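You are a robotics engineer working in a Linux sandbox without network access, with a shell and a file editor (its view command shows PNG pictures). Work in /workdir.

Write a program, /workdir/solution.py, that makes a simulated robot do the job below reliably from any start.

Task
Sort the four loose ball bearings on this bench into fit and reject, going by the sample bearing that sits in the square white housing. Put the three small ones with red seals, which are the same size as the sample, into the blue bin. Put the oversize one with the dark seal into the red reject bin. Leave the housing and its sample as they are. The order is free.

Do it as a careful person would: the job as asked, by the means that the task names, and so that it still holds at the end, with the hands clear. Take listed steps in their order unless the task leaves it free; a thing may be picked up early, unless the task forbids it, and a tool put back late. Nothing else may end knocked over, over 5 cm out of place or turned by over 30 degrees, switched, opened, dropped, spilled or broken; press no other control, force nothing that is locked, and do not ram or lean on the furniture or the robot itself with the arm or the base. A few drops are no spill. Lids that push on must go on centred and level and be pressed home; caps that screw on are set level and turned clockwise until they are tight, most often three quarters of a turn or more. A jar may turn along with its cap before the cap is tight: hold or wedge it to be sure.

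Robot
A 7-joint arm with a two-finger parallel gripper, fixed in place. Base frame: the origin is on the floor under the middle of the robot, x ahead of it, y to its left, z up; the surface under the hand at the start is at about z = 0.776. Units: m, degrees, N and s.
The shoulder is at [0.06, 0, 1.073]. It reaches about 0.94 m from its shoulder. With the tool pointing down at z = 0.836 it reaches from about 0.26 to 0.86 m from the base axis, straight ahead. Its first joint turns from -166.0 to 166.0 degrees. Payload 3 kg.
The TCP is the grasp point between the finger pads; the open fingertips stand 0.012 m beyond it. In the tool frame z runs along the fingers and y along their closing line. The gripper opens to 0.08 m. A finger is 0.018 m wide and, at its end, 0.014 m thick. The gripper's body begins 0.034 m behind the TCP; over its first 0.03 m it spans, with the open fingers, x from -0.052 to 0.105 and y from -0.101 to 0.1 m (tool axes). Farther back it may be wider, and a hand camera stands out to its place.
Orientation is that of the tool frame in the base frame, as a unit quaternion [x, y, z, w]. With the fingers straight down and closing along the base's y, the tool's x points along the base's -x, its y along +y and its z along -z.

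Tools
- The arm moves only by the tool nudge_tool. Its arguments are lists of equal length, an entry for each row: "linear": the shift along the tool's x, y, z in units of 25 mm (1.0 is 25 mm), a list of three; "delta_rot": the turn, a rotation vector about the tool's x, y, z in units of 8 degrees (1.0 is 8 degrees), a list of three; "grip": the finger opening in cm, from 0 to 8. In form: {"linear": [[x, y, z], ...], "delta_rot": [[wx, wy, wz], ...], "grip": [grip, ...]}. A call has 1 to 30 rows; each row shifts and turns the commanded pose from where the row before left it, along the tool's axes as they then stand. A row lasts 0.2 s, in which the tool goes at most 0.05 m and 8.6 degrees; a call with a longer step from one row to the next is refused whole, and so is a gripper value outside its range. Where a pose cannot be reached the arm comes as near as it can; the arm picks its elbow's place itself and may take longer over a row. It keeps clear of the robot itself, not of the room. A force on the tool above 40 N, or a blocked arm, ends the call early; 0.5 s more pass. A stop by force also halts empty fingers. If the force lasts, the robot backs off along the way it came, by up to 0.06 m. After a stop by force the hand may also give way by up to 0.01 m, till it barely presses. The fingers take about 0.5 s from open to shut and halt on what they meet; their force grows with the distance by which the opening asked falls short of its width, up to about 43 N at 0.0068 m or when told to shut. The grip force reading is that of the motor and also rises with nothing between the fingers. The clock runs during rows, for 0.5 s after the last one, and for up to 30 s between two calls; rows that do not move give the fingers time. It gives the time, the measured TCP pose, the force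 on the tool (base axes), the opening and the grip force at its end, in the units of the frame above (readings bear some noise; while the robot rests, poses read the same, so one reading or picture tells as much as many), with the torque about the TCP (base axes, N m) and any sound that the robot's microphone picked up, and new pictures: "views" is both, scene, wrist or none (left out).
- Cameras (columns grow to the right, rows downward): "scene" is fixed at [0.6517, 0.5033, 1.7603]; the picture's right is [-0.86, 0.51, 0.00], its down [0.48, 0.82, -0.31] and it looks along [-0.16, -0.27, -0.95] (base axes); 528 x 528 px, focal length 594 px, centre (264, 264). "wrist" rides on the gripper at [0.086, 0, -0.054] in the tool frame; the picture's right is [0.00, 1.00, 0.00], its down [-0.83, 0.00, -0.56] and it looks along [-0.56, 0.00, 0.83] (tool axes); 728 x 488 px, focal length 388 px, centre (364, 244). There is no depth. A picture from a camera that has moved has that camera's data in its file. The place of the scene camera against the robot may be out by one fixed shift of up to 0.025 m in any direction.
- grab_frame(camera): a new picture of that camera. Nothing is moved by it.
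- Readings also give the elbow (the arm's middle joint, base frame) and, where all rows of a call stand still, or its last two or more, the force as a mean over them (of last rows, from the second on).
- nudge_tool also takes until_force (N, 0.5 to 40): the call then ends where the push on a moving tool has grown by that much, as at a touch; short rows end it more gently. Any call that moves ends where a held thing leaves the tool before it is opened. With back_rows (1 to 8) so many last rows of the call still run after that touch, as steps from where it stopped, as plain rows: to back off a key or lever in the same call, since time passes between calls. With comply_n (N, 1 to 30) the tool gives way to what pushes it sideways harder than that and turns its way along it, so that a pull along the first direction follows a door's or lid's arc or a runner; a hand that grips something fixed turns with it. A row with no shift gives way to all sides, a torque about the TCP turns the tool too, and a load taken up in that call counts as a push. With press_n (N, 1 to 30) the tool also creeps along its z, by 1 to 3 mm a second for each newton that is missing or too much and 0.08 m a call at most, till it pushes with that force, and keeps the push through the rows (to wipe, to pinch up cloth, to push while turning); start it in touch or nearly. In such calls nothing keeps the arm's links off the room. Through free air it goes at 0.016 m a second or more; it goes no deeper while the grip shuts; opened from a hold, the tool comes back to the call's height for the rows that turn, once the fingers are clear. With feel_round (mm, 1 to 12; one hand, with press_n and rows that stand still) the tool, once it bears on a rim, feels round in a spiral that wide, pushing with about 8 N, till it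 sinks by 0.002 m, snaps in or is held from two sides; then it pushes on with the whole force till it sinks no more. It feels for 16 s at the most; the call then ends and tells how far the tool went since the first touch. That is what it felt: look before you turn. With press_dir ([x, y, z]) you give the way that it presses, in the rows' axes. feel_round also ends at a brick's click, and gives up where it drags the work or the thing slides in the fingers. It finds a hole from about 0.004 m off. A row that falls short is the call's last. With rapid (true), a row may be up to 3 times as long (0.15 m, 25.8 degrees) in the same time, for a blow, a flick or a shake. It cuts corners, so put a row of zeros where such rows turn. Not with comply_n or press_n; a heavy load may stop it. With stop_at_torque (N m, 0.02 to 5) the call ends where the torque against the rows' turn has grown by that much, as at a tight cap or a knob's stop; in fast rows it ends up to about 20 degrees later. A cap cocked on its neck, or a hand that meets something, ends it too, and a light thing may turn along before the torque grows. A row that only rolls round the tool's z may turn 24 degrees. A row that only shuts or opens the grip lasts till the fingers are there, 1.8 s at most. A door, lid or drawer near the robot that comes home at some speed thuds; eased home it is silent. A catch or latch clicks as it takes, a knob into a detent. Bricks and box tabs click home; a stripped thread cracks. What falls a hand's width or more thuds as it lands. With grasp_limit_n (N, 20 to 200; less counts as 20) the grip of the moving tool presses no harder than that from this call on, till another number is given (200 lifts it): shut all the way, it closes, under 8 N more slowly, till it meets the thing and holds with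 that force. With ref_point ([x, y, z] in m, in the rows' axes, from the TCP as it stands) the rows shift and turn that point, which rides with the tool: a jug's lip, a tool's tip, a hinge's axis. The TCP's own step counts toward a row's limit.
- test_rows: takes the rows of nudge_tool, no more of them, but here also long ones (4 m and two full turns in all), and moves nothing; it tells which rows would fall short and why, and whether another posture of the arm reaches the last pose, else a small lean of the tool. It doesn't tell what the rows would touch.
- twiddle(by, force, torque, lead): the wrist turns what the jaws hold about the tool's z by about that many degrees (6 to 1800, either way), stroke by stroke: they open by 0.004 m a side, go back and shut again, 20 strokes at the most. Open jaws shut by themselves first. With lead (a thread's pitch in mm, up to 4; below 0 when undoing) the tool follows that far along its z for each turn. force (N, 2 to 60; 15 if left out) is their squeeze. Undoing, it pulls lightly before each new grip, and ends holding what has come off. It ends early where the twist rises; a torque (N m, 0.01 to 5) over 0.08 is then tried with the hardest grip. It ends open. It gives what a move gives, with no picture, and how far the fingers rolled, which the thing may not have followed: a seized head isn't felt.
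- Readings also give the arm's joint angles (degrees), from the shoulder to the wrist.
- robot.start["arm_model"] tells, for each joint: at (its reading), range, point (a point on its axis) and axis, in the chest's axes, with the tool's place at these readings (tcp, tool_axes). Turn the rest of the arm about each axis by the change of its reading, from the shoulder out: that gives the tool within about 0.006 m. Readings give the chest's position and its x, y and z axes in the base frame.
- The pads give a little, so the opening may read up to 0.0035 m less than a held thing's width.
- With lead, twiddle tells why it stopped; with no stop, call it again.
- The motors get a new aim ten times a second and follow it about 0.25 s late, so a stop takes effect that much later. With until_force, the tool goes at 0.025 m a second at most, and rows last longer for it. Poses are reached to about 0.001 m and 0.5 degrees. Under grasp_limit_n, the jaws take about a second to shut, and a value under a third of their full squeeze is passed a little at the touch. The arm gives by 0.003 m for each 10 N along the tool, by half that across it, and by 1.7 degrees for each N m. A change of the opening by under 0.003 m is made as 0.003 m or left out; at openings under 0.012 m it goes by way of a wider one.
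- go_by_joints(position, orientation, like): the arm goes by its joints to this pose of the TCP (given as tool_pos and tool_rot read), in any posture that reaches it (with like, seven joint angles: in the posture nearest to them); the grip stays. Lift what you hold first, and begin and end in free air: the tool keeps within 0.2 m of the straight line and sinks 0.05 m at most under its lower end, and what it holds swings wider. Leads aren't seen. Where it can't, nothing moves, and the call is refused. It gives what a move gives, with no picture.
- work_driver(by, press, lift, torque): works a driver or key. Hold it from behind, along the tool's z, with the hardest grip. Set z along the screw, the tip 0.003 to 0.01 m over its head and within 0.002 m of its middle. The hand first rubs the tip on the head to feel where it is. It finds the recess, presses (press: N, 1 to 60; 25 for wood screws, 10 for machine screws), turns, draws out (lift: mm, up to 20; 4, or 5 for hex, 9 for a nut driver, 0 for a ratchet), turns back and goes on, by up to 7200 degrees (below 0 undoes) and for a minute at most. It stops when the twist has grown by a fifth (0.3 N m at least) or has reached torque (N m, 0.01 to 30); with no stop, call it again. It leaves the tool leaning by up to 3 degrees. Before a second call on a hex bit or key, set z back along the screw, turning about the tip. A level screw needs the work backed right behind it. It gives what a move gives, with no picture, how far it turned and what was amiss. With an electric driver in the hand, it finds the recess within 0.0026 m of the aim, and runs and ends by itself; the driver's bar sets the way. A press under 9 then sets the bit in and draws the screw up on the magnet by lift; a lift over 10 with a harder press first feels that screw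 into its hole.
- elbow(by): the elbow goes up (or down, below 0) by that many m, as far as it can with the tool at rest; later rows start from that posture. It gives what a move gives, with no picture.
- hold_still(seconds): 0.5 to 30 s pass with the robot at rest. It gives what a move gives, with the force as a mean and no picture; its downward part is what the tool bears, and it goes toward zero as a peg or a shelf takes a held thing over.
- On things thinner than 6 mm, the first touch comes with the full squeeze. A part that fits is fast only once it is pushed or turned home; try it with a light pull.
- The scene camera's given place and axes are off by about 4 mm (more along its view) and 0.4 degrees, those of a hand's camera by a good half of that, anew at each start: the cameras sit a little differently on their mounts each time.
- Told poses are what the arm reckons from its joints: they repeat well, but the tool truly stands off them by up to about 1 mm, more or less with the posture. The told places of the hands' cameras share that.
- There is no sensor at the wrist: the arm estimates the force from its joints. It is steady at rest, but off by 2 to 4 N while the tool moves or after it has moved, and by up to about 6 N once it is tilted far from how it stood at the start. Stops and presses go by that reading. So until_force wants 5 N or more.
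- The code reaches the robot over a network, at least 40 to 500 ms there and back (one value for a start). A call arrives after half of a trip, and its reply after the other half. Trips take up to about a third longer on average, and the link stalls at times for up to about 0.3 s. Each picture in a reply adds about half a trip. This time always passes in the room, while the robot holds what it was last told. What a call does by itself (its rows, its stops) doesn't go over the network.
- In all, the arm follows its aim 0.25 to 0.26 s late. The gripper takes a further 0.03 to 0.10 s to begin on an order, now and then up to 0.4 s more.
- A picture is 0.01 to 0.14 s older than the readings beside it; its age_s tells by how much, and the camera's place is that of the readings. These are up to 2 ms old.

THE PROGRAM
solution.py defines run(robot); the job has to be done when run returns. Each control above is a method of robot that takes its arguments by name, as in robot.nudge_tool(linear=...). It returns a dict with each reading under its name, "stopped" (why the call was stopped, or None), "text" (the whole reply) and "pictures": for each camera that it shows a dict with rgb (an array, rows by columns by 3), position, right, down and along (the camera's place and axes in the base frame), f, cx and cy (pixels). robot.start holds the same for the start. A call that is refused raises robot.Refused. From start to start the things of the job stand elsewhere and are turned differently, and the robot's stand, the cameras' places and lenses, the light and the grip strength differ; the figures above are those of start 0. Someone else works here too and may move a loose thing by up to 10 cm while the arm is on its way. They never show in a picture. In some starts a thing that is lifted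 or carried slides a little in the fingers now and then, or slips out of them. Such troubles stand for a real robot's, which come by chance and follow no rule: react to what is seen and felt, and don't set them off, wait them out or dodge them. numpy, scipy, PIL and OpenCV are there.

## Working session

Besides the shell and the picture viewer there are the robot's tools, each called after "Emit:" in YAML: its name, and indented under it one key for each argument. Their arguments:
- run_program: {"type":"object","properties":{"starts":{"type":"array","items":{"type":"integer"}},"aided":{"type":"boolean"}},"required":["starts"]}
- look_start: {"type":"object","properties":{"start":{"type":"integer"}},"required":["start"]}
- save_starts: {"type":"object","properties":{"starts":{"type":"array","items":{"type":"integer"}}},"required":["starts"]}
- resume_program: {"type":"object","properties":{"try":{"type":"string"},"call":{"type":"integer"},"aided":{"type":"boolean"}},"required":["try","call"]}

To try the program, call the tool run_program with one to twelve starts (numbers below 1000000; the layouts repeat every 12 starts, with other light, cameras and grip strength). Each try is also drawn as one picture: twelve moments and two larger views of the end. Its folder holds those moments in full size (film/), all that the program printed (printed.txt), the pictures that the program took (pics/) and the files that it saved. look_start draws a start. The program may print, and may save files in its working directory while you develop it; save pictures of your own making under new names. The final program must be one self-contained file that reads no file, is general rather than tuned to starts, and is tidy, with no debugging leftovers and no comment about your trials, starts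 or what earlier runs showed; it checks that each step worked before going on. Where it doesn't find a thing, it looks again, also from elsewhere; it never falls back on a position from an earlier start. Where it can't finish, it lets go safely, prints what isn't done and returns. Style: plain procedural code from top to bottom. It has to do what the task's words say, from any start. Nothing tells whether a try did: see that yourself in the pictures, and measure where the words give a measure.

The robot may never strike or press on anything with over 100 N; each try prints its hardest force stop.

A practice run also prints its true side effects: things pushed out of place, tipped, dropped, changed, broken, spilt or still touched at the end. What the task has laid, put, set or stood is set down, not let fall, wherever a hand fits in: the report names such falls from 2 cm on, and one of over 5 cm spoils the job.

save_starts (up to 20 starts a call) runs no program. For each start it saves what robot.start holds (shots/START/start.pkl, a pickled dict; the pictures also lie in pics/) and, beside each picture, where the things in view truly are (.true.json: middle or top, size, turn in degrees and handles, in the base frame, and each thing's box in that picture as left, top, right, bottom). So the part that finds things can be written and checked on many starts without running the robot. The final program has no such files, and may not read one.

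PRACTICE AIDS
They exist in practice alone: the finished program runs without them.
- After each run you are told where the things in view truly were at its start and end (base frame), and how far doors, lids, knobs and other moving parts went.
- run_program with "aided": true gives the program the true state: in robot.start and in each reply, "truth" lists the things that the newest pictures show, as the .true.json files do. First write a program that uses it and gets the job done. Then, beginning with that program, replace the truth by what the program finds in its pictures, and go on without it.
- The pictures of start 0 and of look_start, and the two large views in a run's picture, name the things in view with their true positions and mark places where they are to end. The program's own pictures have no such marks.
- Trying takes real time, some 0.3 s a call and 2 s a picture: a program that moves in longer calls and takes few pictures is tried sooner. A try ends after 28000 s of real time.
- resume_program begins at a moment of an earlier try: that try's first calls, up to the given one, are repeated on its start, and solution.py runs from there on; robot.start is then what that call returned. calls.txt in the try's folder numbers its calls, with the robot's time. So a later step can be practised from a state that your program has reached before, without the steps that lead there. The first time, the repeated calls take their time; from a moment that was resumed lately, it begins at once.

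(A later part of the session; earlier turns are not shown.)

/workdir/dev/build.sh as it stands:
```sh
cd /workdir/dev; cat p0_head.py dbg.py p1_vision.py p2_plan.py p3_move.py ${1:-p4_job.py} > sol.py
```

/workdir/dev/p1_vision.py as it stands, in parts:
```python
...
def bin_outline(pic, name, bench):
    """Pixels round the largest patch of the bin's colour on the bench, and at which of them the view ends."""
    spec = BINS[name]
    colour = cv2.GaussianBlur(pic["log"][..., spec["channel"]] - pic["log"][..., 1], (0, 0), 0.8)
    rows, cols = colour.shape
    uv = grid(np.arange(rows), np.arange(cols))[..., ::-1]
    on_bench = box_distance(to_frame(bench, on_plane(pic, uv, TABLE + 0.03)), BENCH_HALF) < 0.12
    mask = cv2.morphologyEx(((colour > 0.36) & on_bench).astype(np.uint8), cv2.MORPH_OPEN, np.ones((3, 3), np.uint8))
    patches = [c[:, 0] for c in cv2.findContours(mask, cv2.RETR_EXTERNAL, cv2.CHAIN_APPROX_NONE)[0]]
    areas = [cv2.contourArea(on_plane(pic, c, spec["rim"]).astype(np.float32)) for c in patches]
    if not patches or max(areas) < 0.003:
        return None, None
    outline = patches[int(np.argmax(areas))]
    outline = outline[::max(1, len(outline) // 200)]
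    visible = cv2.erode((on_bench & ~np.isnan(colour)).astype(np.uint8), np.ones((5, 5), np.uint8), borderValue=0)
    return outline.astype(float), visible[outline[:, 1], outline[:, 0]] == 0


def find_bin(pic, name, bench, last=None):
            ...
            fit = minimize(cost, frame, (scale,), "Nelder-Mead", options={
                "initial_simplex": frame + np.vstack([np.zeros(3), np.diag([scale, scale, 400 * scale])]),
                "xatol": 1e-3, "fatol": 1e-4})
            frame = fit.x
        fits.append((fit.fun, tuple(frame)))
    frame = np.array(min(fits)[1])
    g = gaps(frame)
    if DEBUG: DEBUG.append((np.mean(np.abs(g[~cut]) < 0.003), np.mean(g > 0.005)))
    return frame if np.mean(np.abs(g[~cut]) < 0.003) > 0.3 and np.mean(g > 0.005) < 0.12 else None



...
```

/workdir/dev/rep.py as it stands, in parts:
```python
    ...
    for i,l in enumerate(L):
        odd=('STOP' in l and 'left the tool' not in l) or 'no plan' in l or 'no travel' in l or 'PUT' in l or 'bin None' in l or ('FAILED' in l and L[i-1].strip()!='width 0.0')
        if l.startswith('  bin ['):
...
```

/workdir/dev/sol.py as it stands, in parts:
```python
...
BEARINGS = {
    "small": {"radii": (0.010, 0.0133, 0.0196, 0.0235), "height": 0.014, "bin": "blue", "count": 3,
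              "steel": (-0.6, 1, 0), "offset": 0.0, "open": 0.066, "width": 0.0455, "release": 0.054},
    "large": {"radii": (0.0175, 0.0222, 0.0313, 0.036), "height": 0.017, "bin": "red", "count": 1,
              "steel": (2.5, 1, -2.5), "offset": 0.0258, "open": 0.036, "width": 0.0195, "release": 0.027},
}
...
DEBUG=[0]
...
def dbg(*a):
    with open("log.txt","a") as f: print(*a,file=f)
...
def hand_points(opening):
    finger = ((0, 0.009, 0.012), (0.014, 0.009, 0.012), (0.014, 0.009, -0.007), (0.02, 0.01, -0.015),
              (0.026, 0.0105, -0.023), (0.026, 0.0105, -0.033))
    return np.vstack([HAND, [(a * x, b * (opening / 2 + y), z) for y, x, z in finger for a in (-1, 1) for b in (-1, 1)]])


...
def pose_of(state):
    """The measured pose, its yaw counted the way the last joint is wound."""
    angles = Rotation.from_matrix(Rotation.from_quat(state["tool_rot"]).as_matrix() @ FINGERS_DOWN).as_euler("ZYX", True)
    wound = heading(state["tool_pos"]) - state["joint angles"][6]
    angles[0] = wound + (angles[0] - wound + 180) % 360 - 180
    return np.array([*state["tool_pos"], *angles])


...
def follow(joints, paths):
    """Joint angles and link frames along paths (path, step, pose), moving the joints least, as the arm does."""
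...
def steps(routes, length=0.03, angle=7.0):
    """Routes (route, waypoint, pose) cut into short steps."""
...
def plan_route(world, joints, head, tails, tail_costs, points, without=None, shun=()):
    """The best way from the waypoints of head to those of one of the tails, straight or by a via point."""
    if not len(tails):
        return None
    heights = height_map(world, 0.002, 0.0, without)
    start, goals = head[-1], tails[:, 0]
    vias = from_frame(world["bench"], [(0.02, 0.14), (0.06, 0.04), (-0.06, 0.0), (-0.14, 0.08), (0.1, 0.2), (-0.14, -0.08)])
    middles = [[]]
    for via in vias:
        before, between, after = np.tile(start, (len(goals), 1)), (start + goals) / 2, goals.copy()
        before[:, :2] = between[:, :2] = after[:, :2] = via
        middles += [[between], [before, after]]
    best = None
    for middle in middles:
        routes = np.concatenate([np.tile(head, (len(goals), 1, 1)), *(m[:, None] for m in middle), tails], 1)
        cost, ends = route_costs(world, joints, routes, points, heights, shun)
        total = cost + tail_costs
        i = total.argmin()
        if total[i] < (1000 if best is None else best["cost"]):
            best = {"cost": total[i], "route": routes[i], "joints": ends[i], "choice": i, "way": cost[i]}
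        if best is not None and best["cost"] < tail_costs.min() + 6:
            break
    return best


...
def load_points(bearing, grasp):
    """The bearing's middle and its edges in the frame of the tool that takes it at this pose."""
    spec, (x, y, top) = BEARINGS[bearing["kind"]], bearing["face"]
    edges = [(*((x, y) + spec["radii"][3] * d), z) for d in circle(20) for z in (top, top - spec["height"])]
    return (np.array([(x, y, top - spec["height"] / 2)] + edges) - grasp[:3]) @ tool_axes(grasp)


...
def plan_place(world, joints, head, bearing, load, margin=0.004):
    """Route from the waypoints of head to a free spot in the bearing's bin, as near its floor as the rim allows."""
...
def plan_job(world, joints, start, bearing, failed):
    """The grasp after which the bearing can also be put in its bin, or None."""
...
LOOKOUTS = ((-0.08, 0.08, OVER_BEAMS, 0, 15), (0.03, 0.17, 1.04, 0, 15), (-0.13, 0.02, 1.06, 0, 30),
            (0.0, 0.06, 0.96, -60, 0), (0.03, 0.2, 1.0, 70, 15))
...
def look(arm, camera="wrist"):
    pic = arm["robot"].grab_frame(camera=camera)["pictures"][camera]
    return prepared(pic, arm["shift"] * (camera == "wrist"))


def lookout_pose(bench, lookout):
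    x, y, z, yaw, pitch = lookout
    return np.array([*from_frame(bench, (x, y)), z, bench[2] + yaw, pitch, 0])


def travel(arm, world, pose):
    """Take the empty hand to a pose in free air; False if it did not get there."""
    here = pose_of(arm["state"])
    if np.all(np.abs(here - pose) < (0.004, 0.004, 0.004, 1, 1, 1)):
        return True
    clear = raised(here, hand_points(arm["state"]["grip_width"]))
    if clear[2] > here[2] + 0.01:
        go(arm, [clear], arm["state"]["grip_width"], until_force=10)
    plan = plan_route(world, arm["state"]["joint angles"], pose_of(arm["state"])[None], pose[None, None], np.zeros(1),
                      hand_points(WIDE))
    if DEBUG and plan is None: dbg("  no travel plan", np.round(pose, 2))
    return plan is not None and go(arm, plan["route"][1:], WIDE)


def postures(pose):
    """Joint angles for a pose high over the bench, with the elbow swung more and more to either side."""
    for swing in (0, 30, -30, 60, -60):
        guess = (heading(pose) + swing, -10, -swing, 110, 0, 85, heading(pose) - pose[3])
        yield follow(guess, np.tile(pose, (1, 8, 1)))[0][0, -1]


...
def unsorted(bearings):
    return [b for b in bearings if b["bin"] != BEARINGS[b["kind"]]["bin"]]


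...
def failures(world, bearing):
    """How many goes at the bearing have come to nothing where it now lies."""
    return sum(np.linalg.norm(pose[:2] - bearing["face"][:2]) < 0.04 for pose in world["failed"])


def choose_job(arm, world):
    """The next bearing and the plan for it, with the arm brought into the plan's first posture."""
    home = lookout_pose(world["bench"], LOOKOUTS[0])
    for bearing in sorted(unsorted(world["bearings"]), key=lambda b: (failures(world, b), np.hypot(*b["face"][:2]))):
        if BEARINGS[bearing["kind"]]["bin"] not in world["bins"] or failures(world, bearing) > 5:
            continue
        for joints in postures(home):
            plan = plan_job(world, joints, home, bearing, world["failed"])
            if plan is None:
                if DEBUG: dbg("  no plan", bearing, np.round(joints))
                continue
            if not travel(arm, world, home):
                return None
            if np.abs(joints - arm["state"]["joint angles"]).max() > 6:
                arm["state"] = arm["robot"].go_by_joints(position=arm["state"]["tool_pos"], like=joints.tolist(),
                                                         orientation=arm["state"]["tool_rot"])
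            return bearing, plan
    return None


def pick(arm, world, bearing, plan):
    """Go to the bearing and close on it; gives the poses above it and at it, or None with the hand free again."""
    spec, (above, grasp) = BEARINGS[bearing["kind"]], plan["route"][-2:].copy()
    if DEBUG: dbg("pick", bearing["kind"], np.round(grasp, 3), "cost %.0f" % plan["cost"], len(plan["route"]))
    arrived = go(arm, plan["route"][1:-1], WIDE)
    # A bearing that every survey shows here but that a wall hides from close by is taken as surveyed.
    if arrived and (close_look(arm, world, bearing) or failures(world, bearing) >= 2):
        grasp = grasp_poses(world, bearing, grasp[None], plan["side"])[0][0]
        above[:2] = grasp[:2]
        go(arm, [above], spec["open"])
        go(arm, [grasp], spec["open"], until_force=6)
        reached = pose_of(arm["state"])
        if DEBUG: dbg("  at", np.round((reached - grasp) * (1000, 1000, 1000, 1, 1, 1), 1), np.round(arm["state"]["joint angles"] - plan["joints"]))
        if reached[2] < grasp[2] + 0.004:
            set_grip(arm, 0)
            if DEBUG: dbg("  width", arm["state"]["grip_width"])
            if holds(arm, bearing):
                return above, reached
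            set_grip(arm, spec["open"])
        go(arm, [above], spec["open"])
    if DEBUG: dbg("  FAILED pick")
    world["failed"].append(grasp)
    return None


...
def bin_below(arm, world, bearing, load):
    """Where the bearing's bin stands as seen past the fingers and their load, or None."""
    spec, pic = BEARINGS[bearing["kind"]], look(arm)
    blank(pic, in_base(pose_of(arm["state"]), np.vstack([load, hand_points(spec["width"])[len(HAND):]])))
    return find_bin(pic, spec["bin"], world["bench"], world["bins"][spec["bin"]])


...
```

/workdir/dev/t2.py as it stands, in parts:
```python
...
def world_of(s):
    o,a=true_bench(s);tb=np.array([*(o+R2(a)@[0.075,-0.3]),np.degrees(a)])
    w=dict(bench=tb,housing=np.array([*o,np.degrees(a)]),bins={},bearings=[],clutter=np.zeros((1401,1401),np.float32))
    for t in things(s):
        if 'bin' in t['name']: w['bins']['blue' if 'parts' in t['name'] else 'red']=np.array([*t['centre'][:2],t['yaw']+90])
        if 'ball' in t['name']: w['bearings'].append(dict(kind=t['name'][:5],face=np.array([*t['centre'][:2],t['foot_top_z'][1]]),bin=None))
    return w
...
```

View /tmp/m.png

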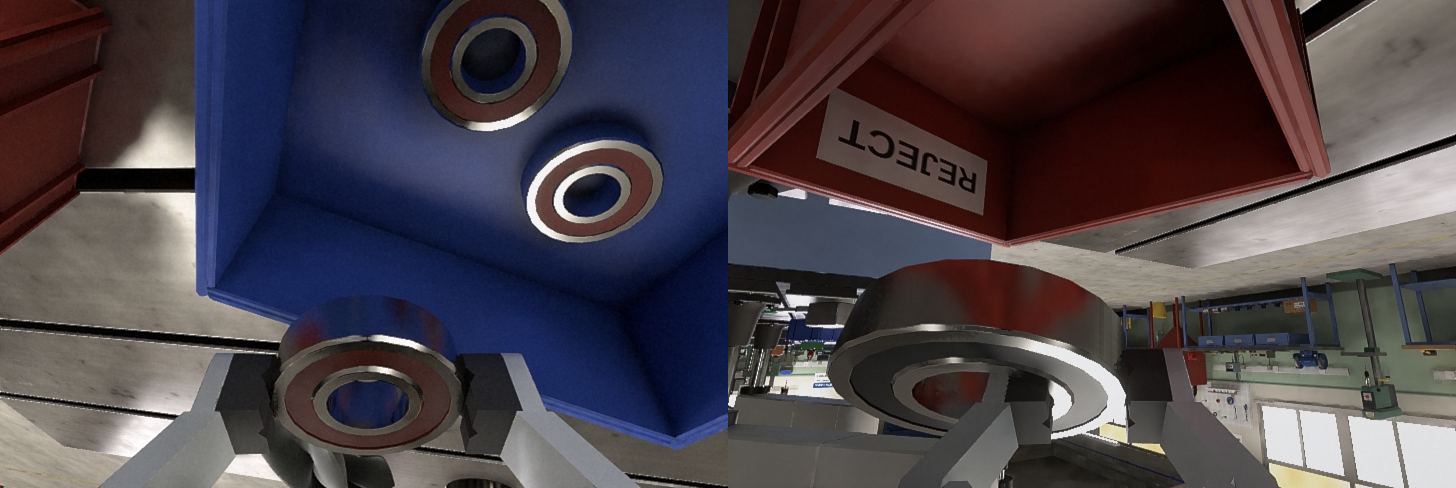

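```bash
cd /workdir/dev; python3 - <<'E'
s=open('p1_vision.py').read()
s=s.replace('''    outline = outline[::max(1, len(outline) // 200)]
''','''    hull = cv2.convexHull(outline)   # a box has no dents in its outline: those are glare or things in front
    outline = outline[[cv2.pointPolygonTest(hull, point, True) < 4 for point in outline.tolist()]]
    outline = outline[::max(1, len(outline) // 200)]
''')
open('p1_vision.py','w').write(s)
s=open('p4_job.py').read()
a=s.index('def choose_job(');b=s.index('def pick(')
s=s[:a]+'''def choose_job(arm, world):
    """The next bearing and the plan for it, or None. If it makes for a better plan, the elbow is swung first."""
    home, joints = lookout_pose(world["bench"], LOOKOUTS[0]), "joint angles"
    for bearing in sorted(unsorted(world["bearings"]), key=lambda b: (failures(world, b), np.hypot(*b["face"][:2]))):
        if BEARINGS[bearing["kind"]]["bin"] not in world["bins"] or failures(world, bearing) > 5:
            continue
        at_home = travel(arm, world, home)
        plan = plan_job(world, arm["state"][joints], pose_of(arm["state"]), bearing, world["failed"])
        for posture in postures(home) if at_home else ():
            if plan is not None and plan["total"] < 40:
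                break
            other = plan_job(world, posture, home, bearing, world["failed"])
            if other is not None and (plan is None or other["total"] < plan["total"] - 8):
                arm["state"] = arm["robot"].go_by_joints(position=arm["state"]["tool_pos"], like=posture.tolist(),
                                                         orientation=arm["state"]["tool_rot"])
                if DEBUG: dbg("  posture", plan and round(plan["total"]), round(other["total"]), np.round(posture), np.round(arm["state"][joints]))
                plan = plan_job(world, arm["state"][joints], pose_of(arm["state"]), bearing, world["failed"])
        if plan is not None:
            return bearing, plan
        if DEBUG: dbg("  no plan", bearing, np.round(arm["state"][joints]))
    return None


'''+s[b:]
s=s.replace('''    if DEBUG: dbg("pick", bearing["kind"], np.round(grasp, 3), "cost %.0f" % plan["cost"], len(plan["route"]))''','''    if DEBUG: dbg("pick", bearing["kind"], np.round(grasp, 3), "cost %.0f total %.0f" % (plan["cost"], plan["total"]), len(plan["route"]), np.round(arm["state"]["joint angles"]))''')
s=s.replace('''    spec, pic = BEARINGS[bearing["kind"]], look(arm)
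''','''    spec, pic = BEARINGS[bearing["kind"]], look(arm)
    if DEBUG: keep("bin", (pose_of(arm["state"]), load, bearing, world["bins"], world["bench"], pic["eye"]))
''')
open('p4_job.py','w').write(s)
s=open('p3_move.py').read()
s=s.replace('''dbg("  no travel plan", np.round(pose, 2))''','''dbg("  no travel plan", np.round(pose, 2)); keep("travel", (dict(world, clutter=None), arm["state"]["joint angles"], pose_of(arm["state"]), pose))''')
open('p3_move.py','w').write(s)
open('dbg.py','a').write('''def keep(name,what):
    import pickle
    with open(name+".pkl","ab") as f: pickle.dump(what,f)
''')
E
sh build.sh; cat > t7.py <<'E'
from lib import *
import sol
from t2 import world_of
np.set_printoptions(suppress=True,linewidth=200,precision=2)
w=world_of(4);p=sol.lookout_pose(w['bench'],sol.LOOKOUTS[0]);q=next(sol.postures(p));q=sol.follow(q+np.array([15,0,-15,0,0,0,0]),np.tile(p,(1,5,1)))[0][0,-1]
b=[b for b in w['bearings'] if b['kind']=='large'][0]
g=np.array([0.518,0.611,0.793,10,-15,0]);load=sol.load_points(b,g);ab=g+[0,0,.1,0,0,0]
q=sol.follow(q,sol.steps(np.array([[p,ab]])))[0][0,-1]
pl=sol.plan_place(w,q,ab[None],b,load);print(pl['route'],pl['cost'],pl['fall'])
h=pl['route'][-2]+[-0.005,0.001,0,0,0,0];q=sol.follow(q,sol.steps(pl['route'][None,:-1]))[0][0,-1];print(q)
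oc=sol.crowding
def cr(g): print('gap',g*1000);return oc(g)
sol.crowding=cr
print(sol.plan_route(w,q,h[None],p[None,None],np.zeros(1),sol.hand_points(0.08)))
E
python3 t7.py; python3 t3.py 02 | grep -v '^      ' | sed 's/bench.*\] blue/blue/' | cut -c1-110
```

```text
[[  0.52   0.61   0.89  10.   -15.     0.  ]
 [  0.57   0.2    0.9   10.   -40.     0.  ]
 [  0.57   0.2    0.82  10.   -30.     0.  ]] 28.176747712080193 0.021780807710126977
[ 71.29  25.38 -51.28 147.05 -17.55 -23.72  38.39]
gap [-12.23]
gap [2.87]
gap [-12.44]
gap [-19.55]
gap [-76.47]
gap [-5.65]
gap [5.08]
gap [12.42]
gap [-28.73]
gap [0.98]
gap [-53.61]
gap [-13.89]
gap [24.23]
None
 0 0 blue [ 0.6 -0.1 -0.3] [0.98 0.  ] red [-0.4 -0.8  0.3] [0.95 0.  ] 0.6s
 0 2  blue [ 1.   1.  -0.2] [1. 0.] red [0.4 0.1 0. ] [0.97 0.  ] 0.8s
 1 0 blue [ 0.4  1.5 -0.3] [0.98 0.  ] red [0.1 1.4 0.1] [0.95 0.01] 0.6s
 1 2  blue [ 1.3  1.6 -0.1] [1. 0.] red [ 1.9  2.8 -2.1] [0.82 0.05] 0.8s
 2 0 blue [-1.1  2.7  0.4] [0.97 0.  ] red [-3.1  1.8  0.1] [0.99 0.  ] 1.5s
 2 2  blue [-1.6  1.3  0.4] [0.95 0.  ] red [-3.2  0.8 -0.8] [0.95 0.02] 0.7s
 3 0 blue [-0.7 -1.   0.1] [0.98 0.  ] red [ 1.3 -1.   0. ] [1. 0.] 0.6s
 3 2  blue [-1.7 -0.   0.2] [1. 0.] red [ 1.  -0.2  0.2] [0.98 0.  ] 0.9s
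 4 0 blue [ 2.5 -2.1  0.5] [0.99 0.  ] red [ 3.4 -2.  -1. ] [0.89 0.03] 0.7s
 4 2  blue [ 1.2 -2.   0.6] [1. 0.] red [ 2.1 -1.6  0.1] [0.79 0.07] 0.9s
 5 0 blue [-1.9  1.5  0.5] [0.97 0.  ] red [-0.7  1.8  0.2] [0.97 0.  ] 1.4s
 5 2  blue [-1.1  1.2  0.5] [1. 0.] red [-0.3  1.1 -0. ] [0.98 0.  ] 1.1s
 6 0 blue [-0.2 -0.8  0.4] [0.98 0.  ] red [ 1.  -1.  -0.3] [0.97 0.  ] 0.7s
 6 2  blue [0.7 0.1 0.1] [0.99 0.  ] red [ 1.  -0.9 -0.4] [0.95 0.  ] 0.9s
 7 0 blue [-0.  -0.   0.2] [0.98 0.  ] red [ 2.3 -0.5  0.4] [0.98 0.  ] 1.0s
 7 2  blue [-0.4 -0.3  0.3] [0.99 0.  ] red [ 2.  -0.5  0.4] [0.95 0.  ] 0.9s
 8 0 blue [ 0.   4.8 -0.3] [0.96 0.  ] red [-0.4  4.3  0.3] [0.97 0.  ] 1.4s
 8 2  blue [-0.2  3.9 -0.4] [0.94 0.  ] red [-0.5  3.1 -0.4] [0.98 0.  ] 0.8s
 9 0 blue [0.3 1.  0.1] [0.96 0.  ] red [ 0.1  0.6 -0.2] [0.99 0.  ] 1.4s
 9 2  blue [-0.1  0.8  0.1] [1. 0.] red [-0.1  0.3 -0.2] [1. 0.] 0.7s
10 0 blue [0.1 0.8 0.2] [0.99 0.  ] red [-1.5 -1.   0.6] [0.99 0.  ] 0.7s
10 2  blue [-0.1  0.1  0.1] [1. 0.] red [-2.  -1.1  1.1] [0.87 0.09] 1.0s
11 0 blue [-0.1  0.3  0.1] [0.99 0.  ] red [-0.2 -0.  -0.2] [0.98 0.  ] 1.5s
11 2  blue [-0.2  0.7 -0.1] [1. 0.] red [-0.3  0.1  0. ] [0.95 0.  ] 0.7s
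```

```bash
cd /workdir/dev; python3 - <<'E'
s=open('p2_plan.py').read()
old=s[s.index('    middles = [[]]'):s.index('    best = None\n    for middle')]
new='''    middles = [[]]
    for via in vias:
        before, between, after = np.tile(start, (len(goals), 1)), (start + goals) / 2, goals.copy()
        before[:, :2] = between[:, :2] = after[:, :2] = via
        middles += [[between], [before, after]]
        if start[2] < goals[0, 2] - 0.1:   # out from under a beam, straightening on the way, and only then up
            middles += [[np.hstack([before[:, :3], after[:, 3:]]), after]]
'''
s=s.replace(old,new)
open('p2_plan.py','w').write(s)
s=open('p1_vision.py').read()
s=s.replace("> 0.3 and np.mean(g > 0.005) < 0.12","> 0.4 and np.mean(g > 0.005) < 0.2")
open('p1_vision.py','w').write(s)
E
sh build.sh; python3 t7.py | tail -8 | cut -c1-200; cp sol.py ../solution.py; sed -i "s/'grasp c',\[int(m) for l in L if l.startswith('pick') for m in re.findall(r'cost (\\\\d+)',l)\]/'total',[int(m) for l in L if l.startswith('pick') for m in re.findall(r'total (\\\\d+)',l)]/; s/or 'PUT' in l/or 'PUT' in l or 'posture' in l/" rep.py; grep -n total rep.py | cut -c1-120
```

```text
gap [-12.23]
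gap [2.87]
gap [-12.44]
gap [30.]
{'cost': np.float64(3.3785316801607306), 'route': array([[  0.57,   0.21,   0.9 ,  10.  , -40.  ,   0.  ],
       [  0.41,   0.51,   0.9 ,  45.  ,  15.  ,   0.  ],
       [  0.41,   0.51,   1.25,  45.  ,  15.  ,   0.  ],
       [  0.38,   0.39,   1.25,  45.  ,  15.  ,   0.  ]]), 'joints': array([ 39.48,   1.45,  10.98,  88.09,   1.19, 105.42,   5.66]), 'choice': np.int64(0), 'way': np.float64(3.3785316801607306)}
5:      'total',[int(m) for l in L if l.startswith('pick') for m in re.findall(r'total (\d+)',l)],'falls',[int(m) for l 
```

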